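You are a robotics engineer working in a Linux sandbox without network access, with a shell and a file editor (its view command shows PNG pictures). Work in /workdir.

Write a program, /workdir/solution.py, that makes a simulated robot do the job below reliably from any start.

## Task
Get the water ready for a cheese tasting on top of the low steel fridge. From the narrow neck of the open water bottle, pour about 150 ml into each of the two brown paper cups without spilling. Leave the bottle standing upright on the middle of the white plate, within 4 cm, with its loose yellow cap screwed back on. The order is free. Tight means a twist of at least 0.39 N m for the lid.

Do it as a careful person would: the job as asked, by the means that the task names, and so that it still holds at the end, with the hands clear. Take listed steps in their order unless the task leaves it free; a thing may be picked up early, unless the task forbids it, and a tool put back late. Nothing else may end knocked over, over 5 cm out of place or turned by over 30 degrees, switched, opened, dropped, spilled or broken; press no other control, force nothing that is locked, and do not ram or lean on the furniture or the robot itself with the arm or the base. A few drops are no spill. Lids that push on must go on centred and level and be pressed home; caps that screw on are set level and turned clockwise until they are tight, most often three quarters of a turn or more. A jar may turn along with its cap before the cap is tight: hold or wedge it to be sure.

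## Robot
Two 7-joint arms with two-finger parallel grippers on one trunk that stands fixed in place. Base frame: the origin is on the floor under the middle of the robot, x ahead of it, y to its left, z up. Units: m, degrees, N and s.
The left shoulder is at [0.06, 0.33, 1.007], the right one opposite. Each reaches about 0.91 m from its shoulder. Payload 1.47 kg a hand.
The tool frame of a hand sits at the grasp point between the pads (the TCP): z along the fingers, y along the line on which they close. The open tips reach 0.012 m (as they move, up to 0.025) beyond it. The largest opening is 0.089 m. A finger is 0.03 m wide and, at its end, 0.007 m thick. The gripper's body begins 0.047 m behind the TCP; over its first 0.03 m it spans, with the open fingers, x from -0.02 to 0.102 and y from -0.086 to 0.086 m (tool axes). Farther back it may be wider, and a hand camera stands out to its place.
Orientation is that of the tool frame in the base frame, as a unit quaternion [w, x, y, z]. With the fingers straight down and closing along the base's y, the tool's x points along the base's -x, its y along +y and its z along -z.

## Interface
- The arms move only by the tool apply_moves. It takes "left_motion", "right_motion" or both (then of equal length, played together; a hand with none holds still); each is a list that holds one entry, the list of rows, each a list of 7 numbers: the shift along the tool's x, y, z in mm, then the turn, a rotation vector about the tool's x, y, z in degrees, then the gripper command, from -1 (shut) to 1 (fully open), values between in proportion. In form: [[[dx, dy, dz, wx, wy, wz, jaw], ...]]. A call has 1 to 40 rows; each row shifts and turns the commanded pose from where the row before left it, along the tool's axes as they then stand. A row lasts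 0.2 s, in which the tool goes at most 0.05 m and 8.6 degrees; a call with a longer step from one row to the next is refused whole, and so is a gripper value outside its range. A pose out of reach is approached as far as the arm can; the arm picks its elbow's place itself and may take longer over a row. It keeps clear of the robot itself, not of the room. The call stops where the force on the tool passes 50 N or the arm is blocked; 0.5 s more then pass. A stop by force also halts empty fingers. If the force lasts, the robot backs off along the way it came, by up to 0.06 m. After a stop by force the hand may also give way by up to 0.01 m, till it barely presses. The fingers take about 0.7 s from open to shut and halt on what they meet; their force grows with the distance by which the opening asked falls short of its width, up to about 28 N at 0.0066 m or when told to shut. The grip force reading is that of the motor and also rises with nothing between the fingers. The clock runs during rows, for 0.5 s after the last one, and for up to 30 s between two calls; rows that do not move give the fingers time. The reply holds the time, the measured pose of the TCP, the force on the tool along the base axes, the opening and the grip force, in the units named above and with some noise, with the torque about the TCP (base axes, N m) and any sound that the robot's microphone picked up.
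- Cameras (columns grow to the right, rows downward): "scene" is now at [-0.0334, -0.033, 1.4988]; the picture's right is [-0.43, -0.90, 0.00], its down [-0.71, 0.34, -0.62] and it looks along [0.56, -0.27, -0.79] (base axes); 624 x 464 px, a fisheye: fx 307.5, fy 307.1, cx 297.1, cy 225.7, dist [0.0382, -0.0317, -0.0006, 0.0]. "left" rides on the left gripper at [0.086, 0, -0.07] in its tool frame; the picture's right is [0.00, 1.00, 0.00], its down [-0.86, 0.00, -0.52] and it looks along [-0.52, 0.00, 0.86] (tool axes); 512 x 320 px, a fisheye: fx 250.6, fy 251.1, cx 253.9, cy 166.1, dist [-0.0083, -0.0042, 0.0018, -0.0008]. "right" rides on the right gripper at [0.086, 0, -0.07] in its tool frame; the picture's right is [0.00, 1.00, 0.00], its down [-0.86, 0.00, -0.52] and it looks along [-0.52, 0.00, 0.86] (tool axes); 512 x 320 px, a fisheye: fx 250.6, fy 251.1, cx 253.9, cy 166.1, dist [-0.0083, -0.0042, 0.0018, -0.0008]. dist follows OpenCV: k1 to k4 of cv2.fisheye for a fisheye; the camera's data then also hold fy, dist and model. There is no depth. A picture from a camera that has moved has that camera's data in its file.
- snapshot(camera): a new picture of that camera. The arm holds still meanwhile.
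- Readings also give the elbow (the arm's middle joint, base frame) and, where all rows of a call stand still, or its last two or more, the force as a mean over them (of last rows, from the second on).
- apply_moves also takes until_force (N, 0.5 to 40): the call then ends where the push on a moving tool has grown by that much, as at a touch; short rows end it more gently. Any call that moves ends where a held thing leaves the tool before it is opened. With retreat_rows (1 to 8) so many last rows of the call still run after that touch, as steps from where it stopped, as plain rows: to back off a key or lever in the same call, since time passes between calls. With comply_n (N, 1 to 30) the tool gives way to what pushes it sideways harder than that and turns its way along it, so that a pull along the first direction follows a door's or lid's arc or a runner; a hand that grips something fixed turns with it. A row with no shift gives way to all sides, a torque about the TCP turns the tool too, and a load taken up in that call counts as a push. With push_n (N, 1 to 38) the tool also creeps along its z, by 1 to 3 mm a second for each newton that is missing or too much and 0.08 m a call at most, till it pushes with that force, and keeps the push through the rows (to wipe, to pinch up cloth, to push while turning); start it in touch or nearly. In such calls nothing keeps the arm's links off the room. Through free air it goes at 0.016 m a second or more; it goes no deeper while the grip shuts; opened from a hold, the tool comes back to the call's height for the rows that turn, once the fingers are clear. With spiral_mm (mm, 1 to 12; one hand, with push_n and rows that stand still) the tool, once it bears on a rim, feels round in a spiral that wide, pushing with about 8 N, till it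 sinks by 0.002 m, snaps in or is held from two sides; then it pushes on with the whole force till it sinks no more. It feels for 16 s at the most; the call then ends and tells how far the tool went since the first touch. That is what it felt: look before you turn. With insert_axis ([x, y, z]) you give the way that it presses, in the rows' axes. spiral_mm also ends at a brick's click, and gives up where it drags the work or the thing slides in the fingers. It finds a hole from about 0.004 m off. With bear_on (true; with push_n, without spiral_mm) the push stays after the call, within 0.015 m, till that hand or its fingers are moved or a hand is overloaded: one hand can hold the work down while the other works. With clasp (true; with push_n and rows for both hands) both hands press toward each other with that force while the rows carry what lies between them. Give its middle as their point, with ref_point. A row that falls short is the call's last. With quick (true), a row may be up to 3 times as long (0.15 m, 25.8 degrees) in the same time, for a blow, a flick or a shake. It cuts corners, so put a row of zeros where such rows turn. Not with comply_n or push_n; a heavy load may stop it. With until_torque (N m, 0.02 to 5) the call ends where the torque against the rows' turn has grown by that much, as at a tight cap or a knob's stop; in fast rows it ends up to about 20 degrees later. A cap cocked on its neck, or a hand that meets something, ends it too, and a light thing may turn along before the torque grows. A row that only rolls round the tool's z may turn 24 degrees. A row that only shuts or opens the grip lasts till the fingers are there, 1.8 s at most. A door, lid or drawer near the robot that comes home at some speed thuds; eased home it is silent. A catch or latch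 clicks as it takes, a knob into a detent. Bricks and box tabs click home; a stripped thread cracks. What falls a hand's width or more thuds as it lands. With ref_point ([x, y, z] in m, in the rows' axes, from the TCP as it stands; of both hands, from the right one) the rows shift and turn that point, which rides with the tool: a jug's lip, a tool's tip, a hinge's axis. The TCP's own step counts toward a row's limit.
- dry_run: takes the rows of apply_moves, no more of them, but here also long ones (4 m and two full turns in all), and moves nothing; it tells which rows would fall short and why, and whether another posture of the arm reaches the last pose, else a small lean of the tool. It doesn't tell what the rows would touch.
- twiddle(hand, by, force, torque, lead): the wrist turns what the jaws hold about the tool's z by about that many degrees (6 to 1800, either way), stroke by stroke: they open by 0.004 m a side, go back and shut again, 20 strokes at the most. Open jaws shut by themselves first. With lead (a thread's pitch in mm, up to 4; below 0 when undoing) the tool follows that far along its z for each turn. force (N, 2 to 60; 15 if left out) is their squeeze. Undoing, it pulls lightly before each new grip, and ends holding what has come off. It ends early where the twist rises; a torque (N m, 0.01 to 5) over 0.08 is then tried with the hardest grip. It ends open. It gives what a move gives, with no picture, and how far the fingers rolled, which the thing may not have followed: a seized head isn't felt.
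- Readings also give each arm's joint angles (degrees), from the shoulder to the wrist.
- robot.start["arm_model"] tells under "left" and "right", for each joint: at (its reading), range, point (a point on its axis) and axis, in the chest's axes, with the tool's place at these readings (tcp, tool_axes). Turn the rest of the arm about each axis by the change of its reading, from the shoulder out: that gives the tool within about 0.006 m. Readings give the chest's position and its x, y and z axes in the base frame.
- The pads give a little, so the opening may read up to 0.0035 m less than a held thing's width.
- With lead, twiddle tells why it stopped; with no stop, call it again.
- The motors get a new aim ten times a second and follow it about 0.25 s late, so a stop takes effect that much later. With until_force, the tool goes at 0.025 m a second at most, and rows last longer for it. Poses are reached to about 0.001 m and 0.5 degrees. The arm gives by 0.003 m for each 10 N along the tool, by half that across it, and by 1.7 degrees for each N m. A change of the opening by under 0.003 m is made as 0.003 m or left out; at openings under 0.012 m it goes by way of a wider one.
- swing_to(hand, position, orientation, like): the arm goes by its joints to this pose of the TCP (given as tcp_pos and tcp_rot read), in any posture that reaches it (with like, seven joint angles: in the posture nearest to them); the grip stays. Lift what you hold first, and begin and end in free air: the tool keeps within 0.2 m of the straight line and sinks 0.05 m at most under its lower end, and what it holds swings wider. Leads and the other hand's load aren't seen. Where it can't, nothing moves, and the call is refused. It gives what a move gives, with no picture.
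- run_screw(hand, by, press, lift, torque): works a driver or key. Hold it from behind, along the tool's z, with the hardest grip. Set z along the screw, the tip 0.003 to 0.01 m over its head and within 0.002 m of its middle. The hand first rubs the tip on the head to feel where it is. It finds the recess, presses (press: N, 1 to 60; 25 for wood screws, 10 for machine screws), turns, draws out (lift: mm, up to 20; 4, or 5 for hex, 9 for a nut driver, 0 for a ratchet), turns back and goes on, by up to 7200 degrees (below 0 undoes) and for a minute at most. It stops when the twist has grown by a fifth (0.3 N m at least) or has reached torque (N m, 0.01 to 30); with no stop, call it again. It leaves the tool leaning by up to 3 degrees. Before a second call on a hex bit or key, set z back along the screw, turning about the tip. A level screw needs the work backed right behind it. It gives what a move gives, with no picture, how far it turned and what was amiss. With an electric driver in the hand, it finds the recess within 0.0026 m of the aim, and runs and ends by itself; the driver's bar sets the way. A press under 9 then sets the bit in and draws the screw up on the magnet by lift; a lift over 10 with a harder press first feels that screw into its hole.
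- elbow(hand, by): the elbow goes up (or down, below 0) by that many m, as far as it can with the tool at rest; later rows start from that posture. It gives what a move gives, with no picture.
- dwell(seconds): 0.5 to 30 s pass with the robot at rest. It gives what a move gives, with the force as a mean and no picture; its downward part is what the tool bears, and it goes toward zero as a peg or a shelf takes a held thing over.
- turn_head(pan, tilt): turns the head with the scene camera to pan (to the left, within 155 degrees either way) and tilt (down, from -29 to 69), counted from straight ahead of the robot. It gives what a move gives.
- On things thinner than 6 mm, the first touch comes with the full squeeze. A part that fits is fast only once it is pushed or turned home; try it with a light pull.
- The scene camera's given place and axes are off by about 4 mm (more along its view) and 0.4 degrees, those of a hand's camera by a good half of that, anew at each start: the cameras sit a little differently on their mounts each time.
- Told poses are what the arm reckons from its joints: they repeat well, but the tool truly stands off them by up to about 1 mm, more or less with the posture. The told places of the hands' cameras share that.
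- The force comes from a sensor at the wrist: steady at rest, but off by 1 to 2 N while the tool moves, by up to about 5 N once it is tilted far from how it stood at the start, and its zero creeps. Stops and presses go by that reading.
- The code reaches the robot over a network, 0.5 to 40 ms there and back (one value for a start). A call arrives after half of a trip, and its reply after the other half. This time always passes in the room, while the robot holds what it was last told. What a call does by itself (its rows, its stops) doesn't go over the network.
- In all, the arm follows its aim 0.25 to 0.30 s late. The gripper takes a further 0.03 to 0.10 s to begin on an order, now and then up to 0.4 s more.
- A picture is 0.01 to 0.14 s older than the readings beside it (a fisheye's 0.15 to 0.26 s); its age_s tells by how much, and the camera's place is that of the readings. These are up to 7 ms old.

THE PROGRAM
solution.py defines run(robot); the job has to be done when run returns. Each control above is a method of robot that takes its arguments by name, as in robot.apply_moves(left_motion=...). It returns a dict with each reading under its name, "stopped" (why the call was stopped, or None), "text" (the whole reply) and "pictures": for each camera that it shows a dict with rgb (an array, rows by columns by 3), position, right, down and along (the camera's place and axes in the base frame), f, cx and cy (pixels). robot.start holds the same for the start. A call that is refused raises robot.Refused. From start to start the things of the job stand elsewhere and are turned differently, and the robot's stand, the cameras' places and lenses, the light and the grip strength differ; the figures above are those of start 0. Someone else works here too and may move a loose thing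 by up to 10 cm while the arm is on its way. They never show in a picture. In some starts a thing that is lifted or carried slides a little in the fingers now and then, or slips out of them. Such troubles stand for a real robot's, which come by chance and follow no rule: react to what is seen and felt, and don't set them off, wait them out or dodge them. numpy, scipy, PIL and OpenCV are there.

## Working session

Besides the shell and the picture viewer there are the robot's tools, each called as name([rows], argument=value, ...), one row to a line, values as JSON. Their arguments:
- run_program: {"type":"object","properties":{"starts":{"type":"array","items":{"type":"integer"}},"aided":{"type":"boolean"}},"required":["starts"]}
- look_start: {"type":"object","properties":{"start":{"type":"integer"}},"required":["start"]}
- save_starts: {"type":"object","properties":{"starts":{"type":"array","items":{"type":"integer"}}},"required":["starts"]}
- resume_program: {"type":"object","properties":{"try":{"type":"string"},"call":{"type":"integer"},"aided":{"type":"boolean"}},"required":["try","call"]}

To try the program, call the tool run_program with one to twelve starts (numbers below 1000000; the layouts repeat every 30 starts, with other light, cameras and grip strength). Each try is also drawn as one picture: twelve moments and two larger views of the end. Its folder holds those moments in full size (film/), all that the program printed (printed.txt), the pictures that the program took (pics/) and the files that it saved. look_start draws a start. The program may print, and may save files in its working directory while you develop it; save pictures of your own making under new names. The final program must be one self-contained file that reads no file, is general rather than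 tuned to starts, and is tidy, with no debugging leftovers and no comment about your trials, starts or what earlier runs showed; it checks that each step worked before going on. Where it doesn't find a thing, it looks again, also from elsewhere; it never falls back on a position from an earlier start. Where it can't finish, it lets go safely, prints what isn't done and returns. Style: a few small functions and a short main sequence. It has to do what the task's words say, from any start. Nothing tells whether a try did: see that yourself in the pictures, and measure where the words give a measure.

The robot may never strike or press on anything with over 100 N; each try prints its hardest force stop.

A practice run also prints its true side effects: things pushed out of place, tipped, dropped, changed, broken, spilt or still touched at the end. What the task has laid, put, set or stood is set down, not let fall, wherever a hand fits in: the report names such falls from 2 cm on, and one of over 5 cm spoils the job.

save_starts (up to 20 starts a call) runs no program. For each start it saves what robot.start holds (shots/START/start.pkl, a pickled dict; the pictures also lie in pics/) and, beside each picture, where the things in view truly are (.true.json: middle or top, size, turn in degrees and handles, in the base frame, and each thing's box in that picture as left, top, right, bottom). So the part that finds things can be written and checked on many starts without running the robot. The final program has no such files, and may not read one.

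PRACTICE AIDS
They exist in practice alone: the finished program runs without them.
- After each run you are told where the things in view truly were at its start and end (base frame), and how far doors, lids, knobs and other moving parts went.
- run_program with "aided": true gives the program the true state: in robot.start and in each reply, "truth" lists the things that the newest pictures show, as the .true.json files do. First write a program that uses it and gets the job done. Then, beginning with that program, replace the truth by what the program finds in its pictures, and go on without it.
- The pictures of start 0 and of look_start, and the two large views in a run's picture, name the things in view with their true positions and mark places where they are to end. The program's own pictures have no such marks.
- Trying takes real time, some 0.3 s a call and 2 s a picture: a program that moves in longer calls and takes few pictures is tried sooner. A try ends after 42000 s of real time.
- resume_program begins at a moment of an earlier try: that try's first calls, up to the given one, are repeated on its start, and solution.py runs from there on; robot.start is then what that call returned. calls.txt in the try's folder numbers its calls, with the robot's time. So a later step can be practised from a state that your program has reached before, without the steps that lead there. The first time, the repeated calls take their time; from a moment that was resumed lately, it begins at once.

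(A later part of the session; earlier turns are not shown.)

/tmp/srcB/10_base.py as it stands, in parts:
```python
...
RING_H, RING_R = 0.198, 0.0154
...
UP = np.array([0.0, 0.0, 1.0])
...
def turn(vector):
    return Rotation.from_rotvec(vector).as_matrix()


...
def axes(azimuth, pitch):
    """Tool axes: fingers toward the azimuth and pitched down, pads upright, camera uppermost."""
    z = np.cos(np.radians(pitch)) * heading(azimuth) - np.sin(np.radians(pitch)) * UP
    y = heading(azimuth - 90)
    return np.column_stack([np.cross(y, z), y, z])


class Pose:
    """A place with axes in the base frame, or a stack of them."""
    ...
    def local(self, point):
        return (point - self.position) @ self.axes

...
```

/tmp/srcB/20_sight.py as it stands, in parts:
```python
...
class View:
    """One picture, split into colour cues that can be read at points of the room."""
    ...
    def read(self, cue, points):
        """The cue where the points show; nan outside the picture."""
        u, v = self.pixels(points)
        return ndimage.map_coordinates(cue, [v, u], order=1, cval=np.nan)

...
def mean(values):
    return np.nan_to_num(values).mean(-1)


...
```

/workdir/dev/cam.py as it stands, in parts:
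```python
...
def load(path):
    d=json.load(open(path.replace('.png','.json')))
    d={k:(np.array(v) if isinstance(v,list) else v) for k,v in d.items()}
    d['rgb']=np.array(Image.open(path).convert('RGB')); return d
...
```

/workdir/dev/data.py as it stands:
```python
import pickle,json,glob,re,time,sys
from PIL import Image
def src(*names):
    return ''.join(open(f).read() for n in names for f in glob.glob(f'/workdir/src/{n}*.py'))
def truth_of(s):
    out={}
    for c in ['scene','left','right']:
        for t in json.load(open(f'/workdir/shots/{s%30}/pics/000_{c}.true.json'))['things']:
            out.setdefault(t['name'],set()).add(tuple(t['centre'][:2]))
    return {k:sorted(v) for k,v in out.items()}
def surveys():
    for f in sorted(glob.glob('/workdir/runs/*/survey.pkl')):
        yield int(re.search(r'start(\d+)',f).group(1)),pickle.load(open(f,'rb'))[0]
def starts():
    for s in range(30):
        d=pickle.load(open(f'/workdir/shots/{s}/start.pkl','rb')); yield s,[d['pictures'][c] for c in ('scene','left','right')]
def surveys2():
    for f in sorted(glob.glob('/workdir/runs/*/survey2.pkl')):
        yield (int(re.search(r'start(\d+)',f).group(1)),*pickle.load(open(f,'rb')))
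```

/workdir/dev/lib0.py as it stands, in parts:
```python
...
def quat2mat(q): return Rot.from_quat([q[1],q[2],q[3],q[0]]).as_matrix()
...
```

View /workdir/view/a.png

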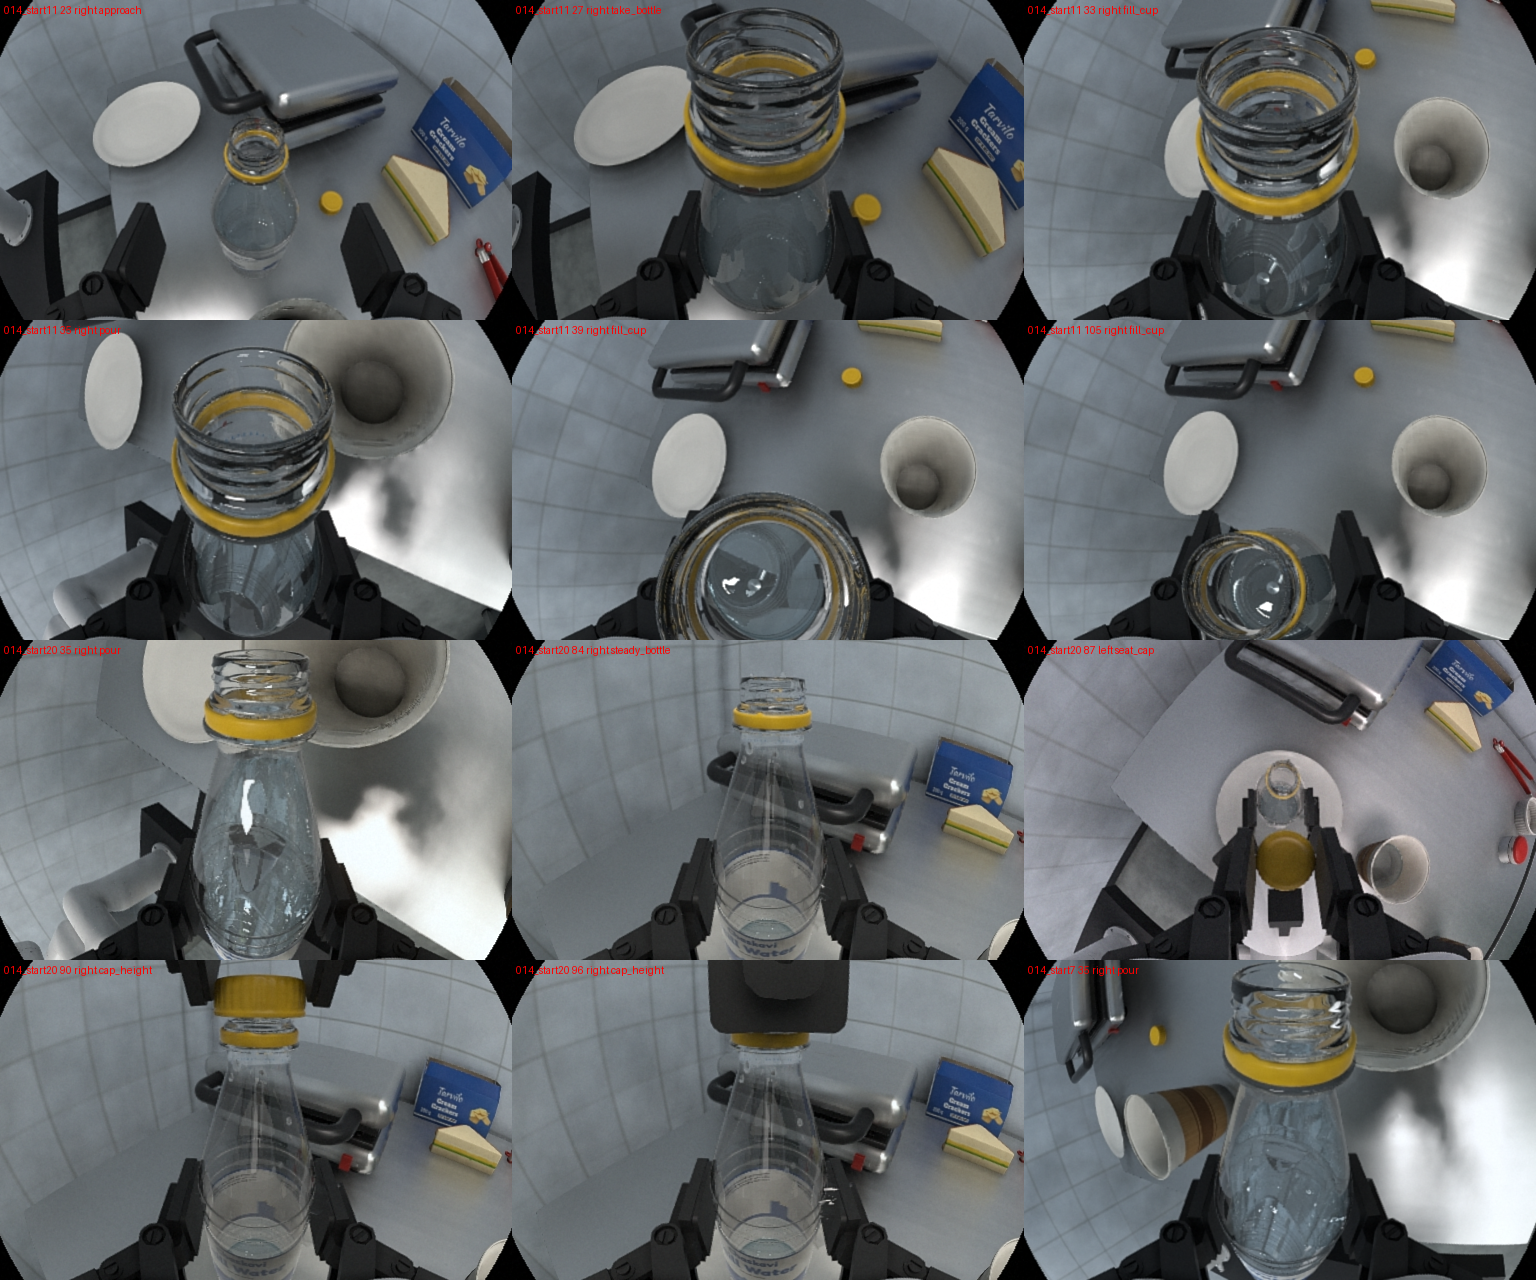

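```bash
cd /workdir && for s in 22 23; do echo == $s; grep -v "apply_moves \[\"stopped in row\|swing_to \[\]\|locate first\|locate second" runs/014_start$s/log.txt | cut -c1-190 | head -75; done; python3 - <<'E'
import pickle
V=pickle.load(open('/workdir/runs/014_start23/views.pkl','rb'))
print(V[-1][2]['truth']); print(V[-1][2].keys())
E
sed -n '1,6p;34,40p' runs/014_start23/calls.txt | cut -c1-200
```

```text
== 22
[17 25s] find_things {'first cup': ([0.754, -0.126], 2.0), 'second cup': ([0.482, -0.062], 1.37), 'plate': ([0.46, 0.3], 1.36), 'cap': ([0.66, 0.12], 2.49), 'bottle': ([0.475, 0.055], 1.99)}
[17 25s] survey front 0.378 clutter 445
[18 25s] choose right 24 az 43 gap 12 spare 30 from [ -6. -49.  -7. 106.  17.  84. -28.]
[21 34s] locate bottle [0.475 0.055] 0.98 guess [0.475 0.055] [([0.474, 0.054, 0.976], 0, 29.0)]
[23 35s] locate bottle [0.472 0.055] 0.92 guess [0.475 0.055] [([0.474, 0.054, 0.976], 0, 29.0)]
[26 40s] close_on right [0.4676, 0.0509, 0.9972] F [0.8, -1.2, 2.9] w 0.0552 16.3 q [ 99.   8. -60. 148.  -9. -39.  12.]
[27 40s] ring_in_hand [11.3  1.3 -9.1] 0.54 [([0.474, 0.056, 0.977], 1, 29.0)]
[27 40s] watch_grip swing 0 pitch 24
[30 49s] take_bottle 373 right [0.5295, -0.3399, 1.3603] F [0.0, -0.2, -3.9] w 0.0552 16.7 q [ -6. -31.  -3. 113.  38.  43. -45.]
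[31 49s] choose right (np.float64(-3.6345992611172626), -35) az -41 gap 45 spare 27 from [ -6. -31.  -3. 113.  38.  43. -45.]
[33 55s] ring_in_hand [ 0.5  0.3 -0.7] 0.66 [([0.698, -0.012, 1.085], 36, -11.0)]
[33 55s] watch_grip swing -0.4 pitch 23.6
[37 72s] pour 105 left 268
[39 75s] water_in_cup 88 expected 105
[39 75s] ring_in_hand [-1.3  0.1  0.5] 0.62 [([0.698, -0.014, 1.083], 35, -12.0)]
[39 75s] watch_grip swing 0.9 pitch 24.6
[43 88s] pour 52 left 216
[45 90s] water_in_cup 150 expected 140
[45 90s] ring_in_hand [-0.4  0.1 -0.7] 0.65 [([0.698, -0.013, 1.083], 35, -12.0)]
[45 90s] watch_grip swing 0.3 pitch 24.9
[46 96s] fill_cup weight -2.2
[47 96s] choose right (np.float64(32.399095623255505), -35) az -11 gap 99 spare 29 from [ -4. -30.  -5. 112.  36.  44. -43.]
[49 102s] ring_in_hand [ 0.2 -0.2 -0.4] 0.64 [([0.373, -0.003, 1.081], 35, 23.0)]
[49 102s] watch_grip swing -0.1 pitch 24.7
[53 120s] pour 105 left 111
[55 122s] water_in_cup 109 expected 105
[55 122s] ring_in_hand [0.2 0.1 0.2] 0.65 [([0.371, -0.004, 1.083], 36, 24.0)]
[55 122s] watch_grip swing -0.1 pitch 24.6
[58 133s] pour 40 left 71
[60 136s] water_in_cup 147 expected 149
[60 136s] ring_in_hand [-0.1 -0.2  0.5] 0.63 [([0.37, -0.004, 1.084], 35, 23.0)]
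[60 136s] watch_grip swing 0.1 pitch 24.6
[61 142s] fill_cup weight -1.1
[62 142s] choose left (array([0.66, 0.12]), 52) az -9 gap 30 spare 61 from [  3. -50.  -9. 107.  11.  82. -23.]
[65 146s] locate cap [0.66  0.123] 0.65 guess [0.66 0.12] [([0.66, 0.12, 0.876], 0, -90.0)]
[67 148s] locate cap [0.6585 0.1215] 0.81 guess [0.66 0.12] [([0.66, 0.12, 0.876], 0, -90.0)]
[68 152s] feel False left [0.6463, 0.1242, 0.9007] F [-0.1, 0.0, -0.2] w 0.0499 0.2 q [  0.  19.  16. 119. -58.  10.  60.]
[69 153s] close_on left [0.6463, 0.1242, 0.9006] F [-0.1, 0.0, -0.1] w 0.0312 16.7 q [  0.  19.  16. 119. -58.  10.  60.]
[70 158s] take_cap [([0.545, 0.335, 1.336], 0, -101.0)]
[71 158s] choose right (array([0.46, 0.3 ]), 0.009) az 48 gap 31 spare 18 from [ -5. -31.  -4. 112.  37.  43. -44.]
[73 165s] ring_in_hand [-0.1 -0.2 -0.7] 0.64 [([0.463, 0.305, 1.125], 0, 33.0)]
[73 165s] watch_grip swing 0.1 pitch 24.7
[76 165s] locate plate [0.466  0.3015] 0.41 guess [0.46 0.3 ] [([0.461, 0.3, 0.88], 0, -90.0)]
[78 170s] feel True right [0.4604, 0.2999, 1.0037] F [0.1, -0.1, 0.5] w 0.0552 16.0 q [-96. -35. 154. 103.  22. -19.  -2.]
[79 172s] let_go right [0.4604, 0.2999, 1.0037] F [0.0, -0.2, 0.0] w 0.0888 0.1 q [-96. -35. 154. 103.  22. -19.  -2.] [([0.545, 0.334, 1.336], 0, -101.0)] [([0.466, 0.305, 0.983], 0, 33.0)]
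[81 177s] swing right [0.3301, -0.3405, 1.3593] F [-0.1, -0.3, 0.0] w 0.0888 0.0 q [ -6. -50.  -7. 107.  17.  83. -28.]
[81 177s] stand_bottle [([0.466, 0.305, 0.983], 0, 33.0)]
[82 177s] choose right 0 az 49 gap 36 spare 34 from [ -6. -50.  -7. 107.  17.  83. -28.]
[85 182s] locate bottle [0.4645 0.306 ] 1.0 guess [0.46 0.3 ] [([0.466, 0.305, 0.983], 0, 33.0)]
[87 184s] locate bottle [0.4645 0.3045] 0.94 guess [0.46 0.3 ] [([0.466, 0.305, 0.983], 0, 33.0)]
[89 187s] close_on right [0.4615, 0.3001, 1.0035] F [-0.3, -0.4, 0.2] w 0.0544 16.0 q [ 46.  50.  25.  97.  15. -60. -28.]
[90 187s] ring_in_hand [ 13.7   1.5 -10.9] 0.81 [([0.466, 0.306, 0.983], 0, 33.0)]
[90 187s] watch_grip swing 0 pitch 0
[90 187s] steady_bottle
[91 187s] choose left None az -74 gap 27 spare 62 from [-10. -12.  -0.  79.  18.  80. -28.]
[93 190s] locate neck [0.4665 0.3074] 0.58 guess [0.465  0.3044] [([0.466, 0.306, 0.983], 0, 33.0)]
[93 190s] locate cap [0.4523 0.3461] 0.77 guess [0.4523 0.3476] [([0.453, 0.345, 1.143], 0, -155.0)]
[95 194s] feel True left [0.462, 0.3214, 1.1197] F [-0.1, 0.2, 0.6] w 0.0312 16.2 q [ -1. -19. -16. 118.  33.  81. -95.]
[96 194s] cap_height inf [([0.466, 0.307, 1.096], 0, -155.0)]
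[97 211s] apply_moves ['the left tool went since the first touch: [-0.0053, -0.0001, -0.005]']
[98 211s] cap_height 7.6 [([0.461, 0.31, 1.09], 2, -140.0)]
[99 213s] let_go left [0.4578, 0.321, 1.1145] F [0.0, 0.0, 0.7] w 0.0496 0.2 q [ -0. -21. -16. 121.  34.  79. -96.] [([0.467, 0.307, 1.089], 0, -140.0)] [([0.467, 0.306, 0.983], 0, 33.0)]
[99 213s] seat_cap
[102 247s] twiddle ['fingers rolled: 262.0', 'strokes: 4', 'stopped: the twist at the wrist rose to the torque asked for']
[103 247s] cap_height 4.6 [([0.466, 0.305, 1.087], 0, -41.0)]
[103 247s] screw_cap [([0.466, 0.305, 1.087], 0, -41.0)] [([0.466, 0.305, 0.983], 0, 34.0)]
[105 251s] swing left [0.3297, 0.3401, 1.36] F [0.1, 0.3, -0.2] w 0.0504 0.0 q [-49. -48.   3. 104.  43.  98. -49.]
[106 252s] let_go right [0.4613, 0.3001, 1.0031] F [-0.2, -0.5, 0.2] w 0.0888 0.1 q [ 46.  50.  25.  97.  16. -60. -28.] [([0.466, 0.305, 1.086], 0, -41.0)] [([0.466, 0.305, 0.983], 0, 34.0)
[108 257s] swing right [0.3296, -0.3403, 1.3604] F [0.2, -0.3, 0.1] w 0.0888 0.1 q [ -6. -49.  -7. 106.  17.  84. -28.]
[121 269s] find_things {'first cup': ([0.754, -0.126], 1.98), 'second cup': ([0.482, -0.06], 1.35), 'plate': ([0.46, 0.3], 1.24), 'bottle': ([0.465, 0.3], 1.6)}
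[121 269s] survey front 0.378 clutter 445
[121 269s] end real 3958
== 23
[17 26s] find_things {'first cup': ([0.728, 0.164], 2.08), 'second cup': ([0.474, -0.172], 1.19), 'plate': ([0.54, 0.396], 1.71), 'cap': ([0.705, 0.07], 2.44), 'bottle': ([0.5, 0.08], 2.32)}
[17 26s] survey front 0.422 clutter 505
[18 26s] choose right 10 az 31 gap 92 spare 35 from [-14. -49.  -5. 106.  22.  86. -32.]
[21 34s] locate bottle [0.503  0.0785] 0.99 guess [0.5  0.08] [([0.503, 0.077, 0.976], 0, -81.0)]
[23 36s] locate bottle [0.503  0.0785] 0.92 guess [0.5  0.08] [([0.503, 0.077, 0.976], 0, -81.0)]
[26 41s] close_on right [0.501, 0.0775, 0.988] F [-0.6, -3.4, -0.7] w 0.056 16.3 q [ 65.  25. -13. 136.  24. -60.  -2.]
[27 41s] ring_in_hand [ 4.1  2.3 -1.6] 0.8 [([0.503, 0.079, 0.977], 0, -79.0)]
[27 41s] watch_grip swing 0 pitch 10
[30 49s] take_bottle 369 right [0.5294, -0.3402, 1.3602] F [-1.0, -2.9, -4.9] w 0.056 16.5 q [  8. -36. -10. 123.  52.  23. -59.]
[31 49s] choose right (np.float64(36.47405673940572), 50) az 90 gap 75 spare 44 from [  8. -36. -10. 123.  52.  23. -59.]
[33 56s] ring_in_hand [0.2 0.1 0.2] 0.78 [([0.735, 0.044, 1.095], 45, -64.0)]
[33 56s] watch_grip swing -0.1 pitch 9.9
[37 73s] pour 105 left 264
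[39 75s] water_in_cup 107 expected 105
[39 75s] ring_in_hand [ 1.1  0.1 -0.7] 0.79 [([0.735, 0.042, 1.094], 46, -63.0)]
[39 75s] watch_grip swing -0.8 pitch 9.1
[42 85s] pour 41 left 223
[44 87s] water_in_cup 138 expected 148
[44 87s] ring_in_hand [ 0.2  0.1 -0.4] 0.78 [([0.735, 0.042, 1.094], 45, -64.0)]
[44 87s] watch_grip swing -0.1 pitch 8.9
[47 94s] pour 12 left 211
[49 97s] water_in_cup 147 expected 150
[49 97s] ring_in_hand [-0.4  0.1  0.2] 0.78 [([0.735, 0.042, 1.093], 46, -64.0)]
[49 97s] watch_grip swing 0.3 pitch 9.2
[50 103s] fill_cup weight -3.1
[51 103s] choose right (np.float64(40.87229231615949), 35) az 84 gap 40 spare 24 from [  4. -35.  -7. 123.  58.  25. -63.]
[53 108s] ring_in_hand [-1.3 -0.4  0.8] 0.81 [([0.491, -0.292, 1.094], 45, -59.0)]
[53 108s] watch_grip swing 0.9 pitch 10.1
[57 125s] pour 105 left 106
[59 128s] water_in_cup 117 expected 105
[59 128s] ring_in_hand [ 0.8 -0.2 -0.1] 0.81 [([0.491, -0.294, 1.094], 45, -59.0)]
[59 128s] watch_grip swing -0.6 pitch 9.6
[62 137s] pour 33 left 74
[64 140s] water_in_cup 152 expected 150
[64 140s] ring_in_hand [-0.1  0.1  0.2] 0.81 [([0.491, -0.293, 1.093], 45, -59.0)]
[64 140s] watch_grip swing 0.1 pitch 9.6
[65 144s] fill_cup weight -1.9
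[66 144s] choose left (array([0.705, 0.07 ]), 42) az 28 gap 28 spare 55 from [  3. -51.  -9. 107.  11.  82. -22.]
[69 149s] locate cap [0.708  0.0685] 0.68 guess [0.705 0.07 ] [([0.71, 0.07, 0.876], 0, -90.0)]
[71 151s] locate cap [0.708 0.067] 0.84 guess [0.705 0.07 ] [([0.71, 0.07, 0.876], 0, -90.0)]
[72 155s] feel False left [0.6922, 0.0592, 0.8999] F [-0.4, -1.0, 0.2] w 0.05 0.1 q [-101.  -55.  118.   97.    5.   28.   66.]
[73 156s] close_on left [0.6922, 0.0591, 0.9] F [-0.3, -0.9, 1.2] w 0.0292 18.7 q [-101.  -55.  118.   97.    5.   28.   66.]
[74 161s] take_cap [([0.549, 0.332, 1.337], 0, -138.0)]
[75 161s] choose right (array([0.54 , 0.396]), 0.009) az 77 gap 47 spare 24 from [  5. -36.  -8. 123.  56.  24. -62.]
[77 168s] ring_in_hand [ 0.8  0.1 -1. ] 0.76 [([0.538, 0.398, 1.135], 0, -33.0)]
[77 168s] watch_grip swing -0.6 pitch 9.1
[80 168s] locate plate [0.546  0.4035] 0.49 guess [0.54  0.396] [([0.545, 0.389, 0.88], 0, 27.0)]
[82 174s] feel True right [0.5406, 0.3962, 0.9947] F [-1.0, -2.2, -0.3] w 0.0563 16.9 q [  46.   60.   21.   50.  103.   16. -125.]
[83 176s] let_go right [0.5406, 0.3962, 0.9947] F [-1.2, -2.6, -0.4] w 0.0887 0.1 q [  46.   60.   21.   50.  103.   16. -125.] [([0.549, 0.332, 1.337], 0, -138.0)] [([0.542, 0.401, 0.983], 
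[85 181s] swing right [0.3297, -0.3407, 1.3594] F [-0.7, -1.4, -0.3] w 0.0887 0.0 q [-13. -49.  -5. 106.  22.  85. -32.]
[85 181s] stand_bottle [([0.542, 0.401, 0.983], 0, -33.0)]
[86 181s] choose right 0 az 51 gap 35 spare 28 from [-13. -49.  -5. 106.  22.  85. -32.]
[89 187s] locate bottle [0.537 0.402] 1.0 guess [0.54  0.396] [([0.542, 0.401, 0.983], 0, -33.0)]
[91 189s] locate bottle [0.537  0.3975] 0.92 guess [0.54  0.396] [([0.542, 0.401, 0.983], 0, -33.0)]
[93 193s] close_on right [0.5328, 0.393, 1.0043] F [-0.5, -3.0, 0.1] w 0.0556 16.9 q [ 48.  78.  48.  47.  11. -38. -56.]
[94 193s] ring_in_hand [ 18.5   3.2 -11.8] 0.78 [([0.541, 0.403, 0.983], 1, -32.0)]
[94 193s] watch_grip swing 0 pitch 0
[94 193s] steady_bottle
[95 193s] choose left None az -62 gap 25 spare 73 from [-13. -21.   1.  93.  25.  66. -33.]
[97 196s] locate neck [0.5357 0.4057] 0.24 guess [0.5357 0.3967] [([0.541, 0.403, 0.983], 1, -32.0)]
[97 196s] locate cap [0.5131 0.4319] 0.74 guess [0.5146 0.4364] [([0.516, 0.432, 1.144], 0, 180.0)]
[99 200s] feel True left [0.5284, 0.4245, 1.1136] F [0.0, -0.7, 0.6] w 0.0268 15.9 q [  -6.   -4.  -26.  108.   47.   83. -103.]
[100 200s] cap_height 7.2 [([0.539, 0.404, 1.089], 1, 173.0)]
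[101 200s] cap_height 7.2 [([0.539, 0.404, 1.089], 1, 173.0)]
[102 201s] let_go left [0.5283, 0.4245, 1.1136] F [0.0, -0.7, 0.2] w 0.0497 0.0 q [  -6.   -4.  -26.  108.   47.   83. -103.] [([0.539, 0.404, 1.089], 1, 173.0)] [([0.54, 0.403, 0.983], 1, -
[102 201s] seat_cap
[105 235s] twiddle ['fingers rolled: 242.0', 'strokes: 4', 'stopped: the twist at the wrist rose to the torque asked for']
[106 235s] cap_height 4.2 [([0.54, 0.403, 1.087], 1, -90.0)]
[106 235s] screw_cap [([0.54, 0.403, 1.087], 1, -90.0)] [([0.54, 0.403, 0.983], 1, -26.0)]
[108 241s] swing left [0.3299, 0.3405, 1.36] F [0.3, -0.8, 0.2] w 0.0504 0.1 q [ -20.  -16.   -6.   67. -151.  -94.  145.]
[109 242s] let_go right [0.5317, 0.3934, 1.0041] F [-1.1, -3.1, -1.0] w 0.0887 0.0 q [ 48.  78.  48.  48.  11. -38. -56.] [([0.541, 0.404, 1.086], 0, -90.0)] [([0.541, 0.404, 0.983], 0, -26.
[111 248s] swing right [0.3298, -0.3406, 1.3602] F [-0.6, -1.2, -0.1] w 0.0887 0.0 q [-13. -49.  -5. 106.  22.  85. -32.]
[124 260s] find_things {'first cup': ([0.728, 0.164], 2.12), 'second cup': ([0.472, -0.17], 1.25), 'plate': ([0.54, 0.396], 1.65), 'bottle': ([0.535, 0.4], 2.01)}
[124 260s] survey front 0.422 clutter 505
[124 260s] end real 3312
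[{'name': 'water bottle', 'centre': [0.541, 0.404, 0.983], 'size': [0.064, 0.064, 0.213], 'yaw': -26.0, 'tilt': 0, 'foot_top_z': [0.876, 1.089]}, {'name': 'paper cup', 'centre': [0.728, 0.161, 0.926], 'size': [0.09, 0.088, 0.112], 'yaw': -123.0, 'tilt': 0, 'foot_top_z': [0.87, 0.982]}, {'name': 'paper cup', 'centre': [0.472, -0.176, 0.926], 'size': [0.09, 0.088, 0.112], 'yaw': 171.0, 'tilt': 0, 'foot_top_z': [0.87, 0.982]}, {'name': 'tasting plate', 'centre': [0.545, 0.389, 0.88], 'size': [0.2, 0.197, 0.02], 'yaw': 27.0, 'tilt': 0, 'foot_top_z': [0.87, 0.89]}, {'name': 'lid', 'centre': [0.541, 0.404, 1.086], 'size': [0.032, 0.032, 0.013], 'yaw': -90.0, 'tilt': 0, 'foot_top_z': [1.08, 1.093]}]
dict_keys(['stopped', 'clock', 'left_tcp_pos', 'left_tcp_rot', 'left_contact_force', 'left_moment', 'left_grip_width', 'left_finger_force', 'left_joint angles', 'left_elbow', 'right_tcp_pos', 'right_tcp_rot', 'right_contact_force', 'right_moment', 'right_grip_width', 'right_finger_force', 'right_joint angles', 'right_elbow', 'chest position', 'chest axes', 'head pan, tilt', 'truth', "left joints allow a turn about the tool's z of", "right joints allow a turn about the tool's z of", 'taken', 'every row is in reach', 'left_mean force', 'right_mean force', 'stopped in row 20 (right hand)', 'stopped in row 9 (left hand)', 'fingers rolled', 'strokes'])
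1 1.3 s turn_head
2 7.2 s apply_moves
3 8.3 s turn_head
4 14.7 s apply_moves
5 16.2 s apply_moves
6 16.3 s snapshot
34 58.0 s apply_moves
35 58.0 s snapshot
36 66.7 s apply_moves
37 73.0 s apply_moves
38 75.0 s apply_moves
39 75.0 s snapshot
40 77.4 s apply_moves
```

```bash
cd /workdir && python3 - <<'E'
import pickle,numpy as np
from PIL import Image,ImageDraw
items=[('014_start7',27),('014_start7',39),('014_start7',78),('014_start22',27),('014_start22',39),('014_start23',33),('014_start23',94),('014_start23',97),('014_start22',93),('014_start20',87),('014_start2',105),('014_start23',100)]
S=Image.new('RGB',(4*400,3*400))
for i,(r,n) in enumerate(items):
    v=[v for v in pickle.load(open(f'runs/{r}/views.pkl','rb')) if v[0]==n][0]
    box=(154,0,354,200) if v[1]=='right' else (184,100,324,240)
    im=Image.fromarray(v[3]['rgb']).crop(box).resize((400,400),Image.BICUBIC); ImageDraw.Draw(im).text((4,4),f'{r} {n} {v[1]} {v[4]}',fill=(255,0,0)); S.paste(im,(i%4*400,i//4*400))
S.save('view/a.png')
E
```

```text
(no output)
```

View /workdir/view/a.png

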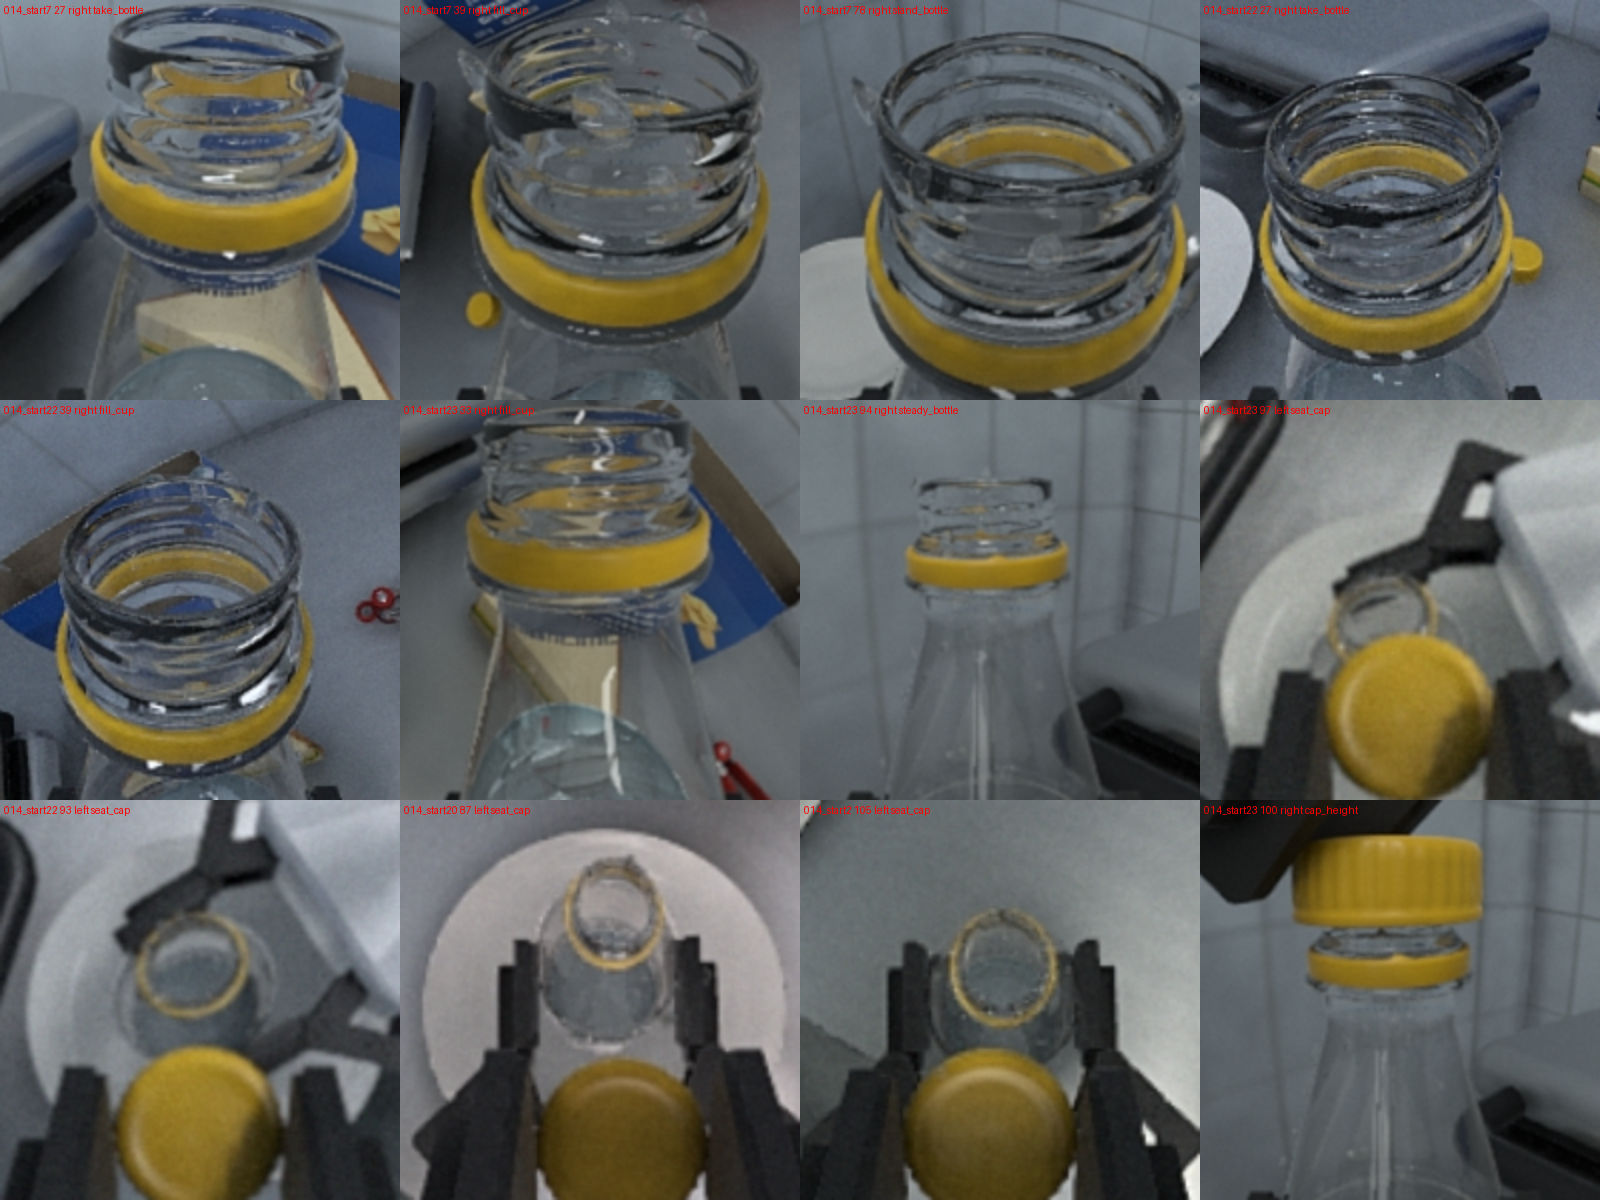

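```bash
cd /workdir && cat > dev/ringdata.py <<'E'
import sys; sys.path.insert(0,'dev')
from data import *
from lib0 import quat2mat
exec(src('10','20'))
np.set_printoptions(precision=1,suppress=True,linewidth=200)
def items(pattern='runs/01[34]_start*/views.pkl'):
    for f in sorted(glob.glob(pattern)):
        first=None
        for v in pickle.load(open(f,'rb')):
            r=v[2]; h=v[1]
            if h=='scene' or not 0.045<r[h+'_grip_width']<0.06 or r[h+'_finger_force']<3: continue
            b=[t for t in r.get('truth',[]) if t['name']=='water bottle']
            if not b: continue
            pose=Pose(r[h+'_tcp_pos'],quat2mat(r[h+'_tcp_rot']))
            if np.linalg.norm(pose.position-b[0]['centre'])>0.07: continue
            # pitch at which the bottle is upright, from the true tilt
            ps=np.arange(-10,50,0.1); ax=np.array([pose.axes@(UP@axes(0,p)) for p in ps]); tilt=np.degrees(np.arccos(ax[:,2].clip(-1,1)))
            k0=tilt.argmin(); k=np.abs(tilt[:k0+1]-b[0]['tilt']).argmin()
            yield f.split('/')[1],v[0],(v[4] if len(v)>4 else ''),v[3],pose,r[h+'_grip_width'],ps[k],pose.local(np.array(b[0]['centre']))+(RING_H-0.1065)*(UP@axes(0,ps[k])),b[0]['tilt']
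E
cat > dev/tring.py <<'E'
from ringdata import *
from scipy.optimize import minimize
D=[(a,b,c,View(p),*rest) for a,b,c,p,*rest in items()]
def samples(view,frame,centre,gap,P):
    a=np.radians(np.linspace(-P['arc'],P['arc'],P['n']))
    out=np.column_stack([-np.cos(a),np.sin(a),0*a])@frame.T; along=np.column_stack([np.sin(a),np.cos(a),0*a])@frame.T
    band=P['R']*out; across=np.cross(along,centre+band-view.position); across/=np.linalg.norm(across,axis=1,keepdims=True)
    half=P['t']*np.abs((across*out).sum(1))+P['h']*np.abs(across@frame[:,2])
    return np.array([band+s*np.maximum(half+g,0)[:,None]*across for s in (-1,1) for g in (-gap,gap)])
def score(view,frame,centres,centre,gap,P):
    y=np.nan_to_num(np.minimum(view.read(view.yellow,centres[...,None,None,:]+samples(view,frame,centre,gap,P)),0.6)).mean(-1)
    return y@[1,-1,1,-1]/1.2
def fit(view,pose,w,pitch,ring,P):
    def frame(s): return pose.axes@axes(0,pitch+s).T*[P['sx'],min(1,(w+P['dw'])/0.064),1]
    best=(-1,)
    offs=np.stack(np.meshgrid(np.arange(-12,13,2),np.arange(-6,7,1.5),np.arange(-24,10,1.2)),-1).reshape(-1,3)/1000
    for s in range(-4,25,4):
        c=pose.position+pose.axes@turn([0,np.radians(s),0])@ring; C=c+offs@frame(s).T
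        q=score(view,frame(s),C,c,0.001,P); k=q.argmax()
        if q[k]>best[0]: best=(q[k],s,C[k])
    _,s,c=best
    def cost(x):
        cc=c+frame(s)@x[:3]/1000; return -score(view,frame(s+x[3]),cc,cc,P['gap'],P)
    r=minimize(cost,np.zeros(4),method='Nelder-Mead',options=dict(initial_simplex=np.vstack([np.zeros(4),np.diag([2,1,1,3])]),xatol=0.05,fatol=1e-4))
    return pose.local(c+frame(s)@r.x[:3]/1000),pitch+s+r.x[3],-r.fun
P0=dict(arc=90,n=19,R=0.0147,t=0.0007,h=0.0023,sx=1,dw=0.002,gap=0.0005)
if __name__=='__main__':
    for run,n,who,view,pose,w,tp,tr,tilt in D:
        if who in('pour','cap_height'): continue
        p0=min((0,10,17,24),key=lambda p:abs(p-tp+2)); t=time.time()
        ring,p,q=fit(view,pose,w,p0,0.076*(UP@axes(0,p0)),P0)
        print(run,n,who,'tilt',tilt,'true pitch %.1f fit %.1f  d %.1f'%(tp,p,p-tp),'ring err',1000*axes(0,tp)@(ring-tr),'q %.2f'%q,'%.2fs'%(time.time()-t))
E
cd /workdir && PYTHONPATH=dev python3 dev/tring.py
```

```text
Traceback (most recent call last):
  File "/workdir/dev/tring.py", line 1, in <module>
    from ringdata import *
  File "/workdir/dev/ringdata.py", line 4, in <module>
    exec(src('10','20'))
    ~~~~^^^^^^^^^^^^^^^^
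  File "<string>", line 5, in <module>
ModuleNotFoundError: No module named 'cv2'
```

```bash
cd /workdir && echo $PYTHONPATH; python3 dev/tring.py
```

```text
013_start0 28  tilt 0 true pitch 9.8 fit 13.0  d 3.2 ring err [ 4.4 -1.7 -1.5] q 0.63 0.21s
013_start0 33  tilt 45 true pitch 10.1 fit 12.9  d 2.8 ring err [ 4.4 -1.5 -2.3] q 0.66 0.21s
013_start0 39  tilt 45 true pitch 9.7 fit 13.2  d 3.5 ring err [ 4.5 -2.  -2.1] q 0.65 0.22s
013_start0 44  tilt 45 true pitch 10.3 fit 13.1  d 2.8 ring err [ 4.7 -2.  -2. ] q 0.66 0.21s
013_start0 49  tilt 45 true pitch 10.0 fit 13.0  d 3.0 ring err [ 4.5 -1.7 -1.7] q 0.66 0.21s
013_start0 51  tilt 0 true pitch 10.2 fit 13.2  d 3.0 ring err [ 4.1 -2.  -2.1] q 0.63 0.21s
013_start0 56  tilt 45 true pitch 9.8 fit 13.0  d 3.2 ring err [ 4.5 -1.3 -2.5] q 0.62 0.21s
013_start0 62  tilt 45 true pitch 10.5 fit 13.2  d 2.7 ring err [ 5.9 -1.2 -2.2] q 0.62 0.21s
013_start0 67  tilt 45 true pitch 9.9 fit 12.7  d 2.8 ring err [ 4.6 -1.7 -2.9] q 0.62 0.21s
013_start0 81  tilt 0 true pitch 10.0 fit 12.8  d 2.8 ring err [ 4.8 -1.6 -2.5] q 0.64 0.21s
013_start23 28  tilt 0 true pitch 9.9 fit 13.0  d 3.1 ring err [ 4.5  2.5 -2.1] q 0.62 0.21s
013_start23 33  tilt 45 true pitch 9.7 fit 13.0  d 3.3 ring err [ 5.1  2.4 -2.8] q 0.62 0.22s
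013_start23 39  tilt 45 true pitch 9.9 fit 12.6  d 2.7 ring err [ 5.   2.4 -2.6] q 0.62 0.22s
013_start23 44  tilt 45 true pitch 9.7 fit 12.6  d 2.9 ring err [ 4.2  1.9 -2.9] q 0.62 0.22s
013_start23 46  tilt 0 true pitch 10.0 fit 12.3  d 2.3 ring err [ 3.6  2.  -2.1] q 0.63 0.22s
013_start23 51  tilt 45 true pitch 10.2 fit 12.9  d 2.7 ring err [ 5.2  2.4 -2.6] q 0.62 0.22s
013_start23 57  tilt 45 true pitch 10.1 fit 12.7  d 2.6 ring err [ 4.8  2.2 -3.2] q 0.63 0.21s
013_start23 62  tilt 45 true pitch 10.3 fit 12.8  d 2.5 ring err [ 5.2  2.6 -3. ] q 0.63 0.21s
013_start23 76  tilt 0 true pitch 9.7 fit 12.9  d 3.2 ring err [ 4.1  2.3 -2.3] q 0.64 0.21s
013_start4 28  tilt 0 true pitch 9.8 fit 16.9  d 7.1 ring err [-0.4 -0.2  5.2] q 0.67 0.21s
013_start4 33  tilt 45 true pitch 10.0 fit 16.8  d 6.8 ring err [-0.3  0.3  5.5] q 0.62 0.21s
013_start7 28  tilt 1 true pitch 9.2 fit 13.8  d 4.6 ring err [ 2.6 -3.9  1.3] q 0.64 0.21s
013_start7 33  tilt 46 true pitch 8.7 fit 13.8  d 5.1 ring err [ 2.1 -3.5  2.2] q 0.64 0.22s
013_start7 39  tilt 44 true pitch 11.8 fit 13.0  d 1.2 ring err [ 2.5 -3.   0.8] q 0.67 0.21s
013_start7 44  tilt 43 true pitch 12.8 fit 13.4  d 0.6 ring err [ 4.1 -3.3  1.4] q 0.67 0.23s
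013_start7 49  tilt 43 true pitch 12.7 fit 13.5  d 0.8 ring err [ 4.5 -3.7  1. ] q 0.68 0.21s
013_start7 51  tilt 2 true pitch 7.9 fit 13.7  d 5.8 ring err [-4.1 -3.6  0.8] q 0.69 0.21s
013_start7 56  tilt 43 true pitch 12.5 fit 14.1  d 1.6 ring err [ 3.7 -3.4  0.8] q 0.67 0.22s
013_start7 62  tilt 41 true pitch 15.4 fit 18.8  d 3.4 ring err [ 0.7 -3.2  1. ] q 0.70 0.21s
013_start7 67  tilt 40 true pitch 16.6 fit 18.8  d 2.2 ring err [ 2.7 -2.9  0.9] q 0.70 0.22s
013_start7 72  tilt 41 true pitch 15.4 fit 18.9  d 3.5 ring err [ 0.4 -3.2  1.1] q 0.70 0.23s
013_start7 86  tilt 6 true pitch 3.7 fit 18.5  d 14.8 ring err [-17.5  -3.2  -1.5] q 0.73 0.22s
014_start11 27 take_bottle tilt 0 true pitch 24.1 fit 30.1  d 6.0 ring err [-0.8 -1.9  4.9] q 0.73 0.21s
014_start11 33 fill_cup tilt 35 true pitch 24.9 fit 30.5  d 5.6 ring err [-0.6 -1.4  6.5] q 0.73 0.21s
014_start11 39 fill_cup tilt 29 true pitch 40.3 fit 12.7  d -27.6 ring err [40.2 -4.9 10.7] q 0.11 0.21s
014_start11 50 fill_cup tilt 29 true pitch 41.0 fit 31.6  d -9.4 ring err [ 0.7 -0.2 -1.9] q 0.11 0.20s
014_start11 61 fill_cup tilt 29 true pitch 38.7 fit 17.6  d -21.1 ring err [ 0.6 -1.1 -2.3] q 0.18 0.21s
014_start11 72 fill_cup tilt 29 true pitch 39.2 fit 19.9  d -19.3 ring err [ 2.9 -0.9 -4.5] q 0.18 0.24s
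014_start11 83 fill_cup tilt 28 true pitch 46.5 fit 34.4  d -12.1 ring err [16.1 -0.1  6.7] q 0.11 0.21s
014_start11 94 fill_cup tilt 25 true pitch 46.9 fit 25.8  d -21.1 ring err [22.2  7.   9.5] q 0.31 0.24s
014_start11 105 fill_cup tilt 24 true pitch 46.9 fit 49.8  d 2.9 ring err [22.3  8.6  8.1] q 0.25 0.20s
014_start2 27 take_bottle tilt 1 true pitch 9.3 fit 13.8  d 4.5 ring err [ 4.1 -1.5  0. ] q 0.65 0.20s
014_start2 41 fill_cup tilt 45 true pitch 10.4 fit 13.2  d 2.8 ring err [ 6.5 -1.  -0.7] q 0.63 0.21s
014_start2 47 fill_cup tilt 45 true pitch 10.7 fit 13.5  d 2.8 ring err [ 6.  -1.  -0.3] q 0.65 0.20s
014_start2 52 fill_cup tilt 46 true pitch 9.5 fit 13.3  d 3.8 ring err [ 4.5 -0.8 -0.3] q 0.65 0.20s
014_start2 56 fill_cup tilt 45 true pitch 10.4 fit 13.0  d 2.6 ring err [ 6.6 -1.   0.8] q 0.67 0.21s
014_start2 62 fill_cup tilt 45 true pitch 10.8 fit 12.9  d 2.1 ring err [ 7.  -1.   0.1] q 0.68 0.21s
014_start2 67 fill_cup tilt 45 true pitch 10.7 fit 13.0  d 2.3 ring err [ 6.9 -1.1  0.6] q 0.68 0.22s
014_start2 72 fill_cup tilt 45 true pitch 10.5 fit 13.0  d 2.5 ring err [ 6.6 -1.3 -0. ] q 0.68 0.21s
014_start2 85 stand_bottle tilt 0 true pitch 9.9 fit 13.1  d 3.2 ring err [ 5.2 -0.2  0.1] q 0.68 0.21s
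014_start2 87 stand_bottle tilt 0 true pitch 9.9 fit 13.5  d 3.6 ring err [ 5.1 -0.4  0.2] q 0.68 0.22s
014_start2 102 steady_bottle tilt 0 true pitch -0.0 fit 0.6  d 0.6 ring err [ 8.9 -1.2 -0.3] q 0.58 0.21s
014_start2 147 stand_bottle tilt 0 true pitch 9.9 fit 15.1  d 5.2 ring err [-0.2  3.   4.8] q 0.62 0.20s
014_start20 27 take_bottle tilt 0 true pitch 9.9 fit 12.0  d 2.1 ring err [ 3.9 -2.8 -3.6] q 0.60 0.20s
014_start20 33 fill_cup tilt 46 true pitch 8.9 fit 11.8  d 2.9 ring err [ 2.6 -2.7 -2.9] q 0.64 0.20s
014_start20 39 fill_cup tilt 46 true pitch 9.4 fit 11.9  d 2.5 ring err [ 2.4 -3.1 -3. ] q 0.64 0.21s
014_start20 43 fill_cup tilt 46 true pitch 9.0 fit 11.7  d 2.7 ring err [ 2.9 -3.1 -1.9] q 0.66 0.21s
014_start20 49 fill_cup tilt 46 true pitch 9.4 fit 11.8  d 2.4 ring err [ 2.9 -2.6 -2.5] q 0.66 0.21s
014_start20 54 fill_cup tilt 46 true pitch 9.1 fit 11.7  d 2.6 ring err [ 2.7 -3.  -2.4] q 0.66 0.21s
014_start20 67 stand_bottle tilt 0 true pitch 10.0 fit 11.9  d 1.9 ring err [ 3.2 -2.6 -3.5] q 0.65 0.22s
014_start20 69 stand_bottle tilt 0 true pitch 10.0 fit 11.8  d 1.8 ring err [ 3.3 -2.8 -3.6] q 0.66 0.23s
014_start20 84 steady_bottle tilt 1 true pitch -1.0 fit -1.5  d -0.5 ring err [ 5.2 -3.6 -3.7] q 0.49 0.22s
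014_start22 27 take_bottle tilt 1 true pitch 22.8 fit 33.1  d 10.3 ring err [ 2.2  2.1 -1. ] q 0.66 0.21s
014_start22 33 fill_cup tilt 36 true pitch 23.2 fit 29.5  d 6.3 ring err [ 3.5  1.7 -1.2] q 0.67 0.21s
014_start22 39 fill_cup tilt 35 true pitch 25.6 fit 30.3  d 4.7 ring err [ 5.9  2.2 -1.9] q 0.67 0.22s
014_start22 45 fill_cup tilt 35 true pitch 25.2 fit 30.5  d 5.3 ring err [ 4.5  2.1 -2.1] q 0.67 0.22s
014_start22 49 fill_cup tilt 35 true pitch 25.2 fit 29.9  d 4.7 ring err [ 5.   1.6 -2. ] q 0.70 0.21s
014_start22 55 fill_cup tilt 36 true pitch 24.2 fit 30.9  d 6.7 ring err [ 3.2  2.2 -1.3] q 0.72 0.21s
014_start22 60 fill_cup tilt 35 true pitch 25.2 fit 31.2  d 6.0 ring err [ 4.9  1.6 -1.4] q 0.71 0.21s
014_start22 73 stand_bottle tilt 0 true pitch 24.9 fit 31.7  d 6.8 ring err [ 4.   1.6 -1.1] q 0.67 0.19s
014_start22 75 stand_bottle tilt 0 true pitch 24.9 fit 31.5  d 6.6 ring err [ 3.8  1.7 -1.3] q 0.67 0.18s
014_start22 90 steady_bottle tilt 0 true pitch -0.0 fit -2.8  d -2.8 ring err [ 9.6  1.2 -3.4] q 0.54 0.18s
014_start23 27 take_bottle tilt 0 true pitch 9.7 fit 12.9  d 3.2 ring err [ 2.9  2.4 -2.6] q 0.62 0.18s
014_start23 33 fill_cup tilt 45 true pitch 10.2 fit 12.8  d 2.6 ring err [ 4.3  1.8 -1.7] q 0.61 0.17s
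014_start23 39 fill_cup tilt 46 true pitch 9.7 fit 13.0  d 3.3 ring err [ 3.8  3.  -2. ] q 0.61 0.18s
014_start23 44 fill_cup tilt 45 true pitch 10.4 fit 13.1  d 2.7 ring err [ 4.6  2.5 -1.8] q 0.62 0.19s
014_start23 49 fill_cup tilt 46 true pitch 9.5 fit 12.7  d 3.2 ring err [ 3.4  2.4 -2.3] q 0.62 0.18s
014_start23 53 fill_cup tilt 45 true pitch 10.4 fit 12.6  d 2.2 ring err [ 4.4  2.3 -1.9] q 0.63 0.18s
014_start23 59 fill_cup tilt 45 true pitch 10.6 fit 12.7  d 2.1 ring err [ 5.   3.  -1.5] q 0.63 0.18s
014_start23 64 fill_cup tilt 45 true pitch 10.5 fit 12.7  d 2.2 ring err [ 4.3  2.6 -1.2] q 0.63 0.18s
014_start23 77 stand_bottle tilt 0 true pitch 9.6 fit 13.4  d 3.8 ring err [ 3.8  2.5 -2.3] q 0.58 0.18s
014_start23 79 stand_bottle tilt 0 true pitch 9.6 fit 13.4  d 3.8 ring err [ 3.7  2.4 -2.3] q 0.57 0.18s
014_start23 94 steady_bottle tilt 1 true pitch -1.4 fit -2.4  d -1.0 ring err [ 7.   3.7 -3.1] q 0.49 0.19s
014_start7 27 take_bottle tilt 0 true pitch 16.8 fit 19.2  d 2.4 ring err [ 2.4 -3.8  0.2] q 0.71 0.19s
014_start7 33 fill_cup tilt 41 true pitch 15.8 fit 19.5  d 3.7 ring err [ 1.5 -4.1  1. ] q 0.70 0.19s
014_start7 39 fill_cup tilt 37 true pitch 22.0 fit 27.0  d 5.0 ring err [ 2.6 -3.2  2.4] q 0.73 0.19s
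014_start7 45 fill_cup tilt 37 true pitch 22.0 fit 26.9  d 4.9 ring err [ 2.4 -3.1  1.3] q 0.73 0.18s
014_start7 50 fill_cup tilt 37 true pitch 21.9 fit 26.1  d 4.2 ring err [ 3.  -3.2  1.7] q 0.72 0.18s
014_start7 54 fill_cup tilt 37 true pitch 21.9 fit 26.4  d 4.5 ring err [ 2.4 -3.4  1.4] q 0.72 0.19s
014_start7 60 fill_cup tilt 37 true pitch 22.3 fit 26.1  d 3.8 ring err [ 2.7 -2.9  0.7] q 0.72 0.19s
014_start7 65 fill_cup tilt 37 true pitch 22.1 fit 25.7  d 3.6 ring err [ 3.  -3.3  1.4] q 0.72 0.19s
014_start7 78 stand_bottle tilt 0 true pitch 22.4 fit 27.6  d 5.2 ring err [-0.1 -2.7  1.4] q 0.67 0.18s
014_start7 80 stand_bottle tilt 0 true pitch 22.4 fit 28.3  d 5.9 ring err [-0.2 -2.7  1.4] q 0.67 0.17s
014_start7 95 steady_bottle tilt 0 true pitch -0.0 fit -5.5  d -5.5 ring err [ 7.5 -2.4 -1.7] q 0.55 0.18s
```

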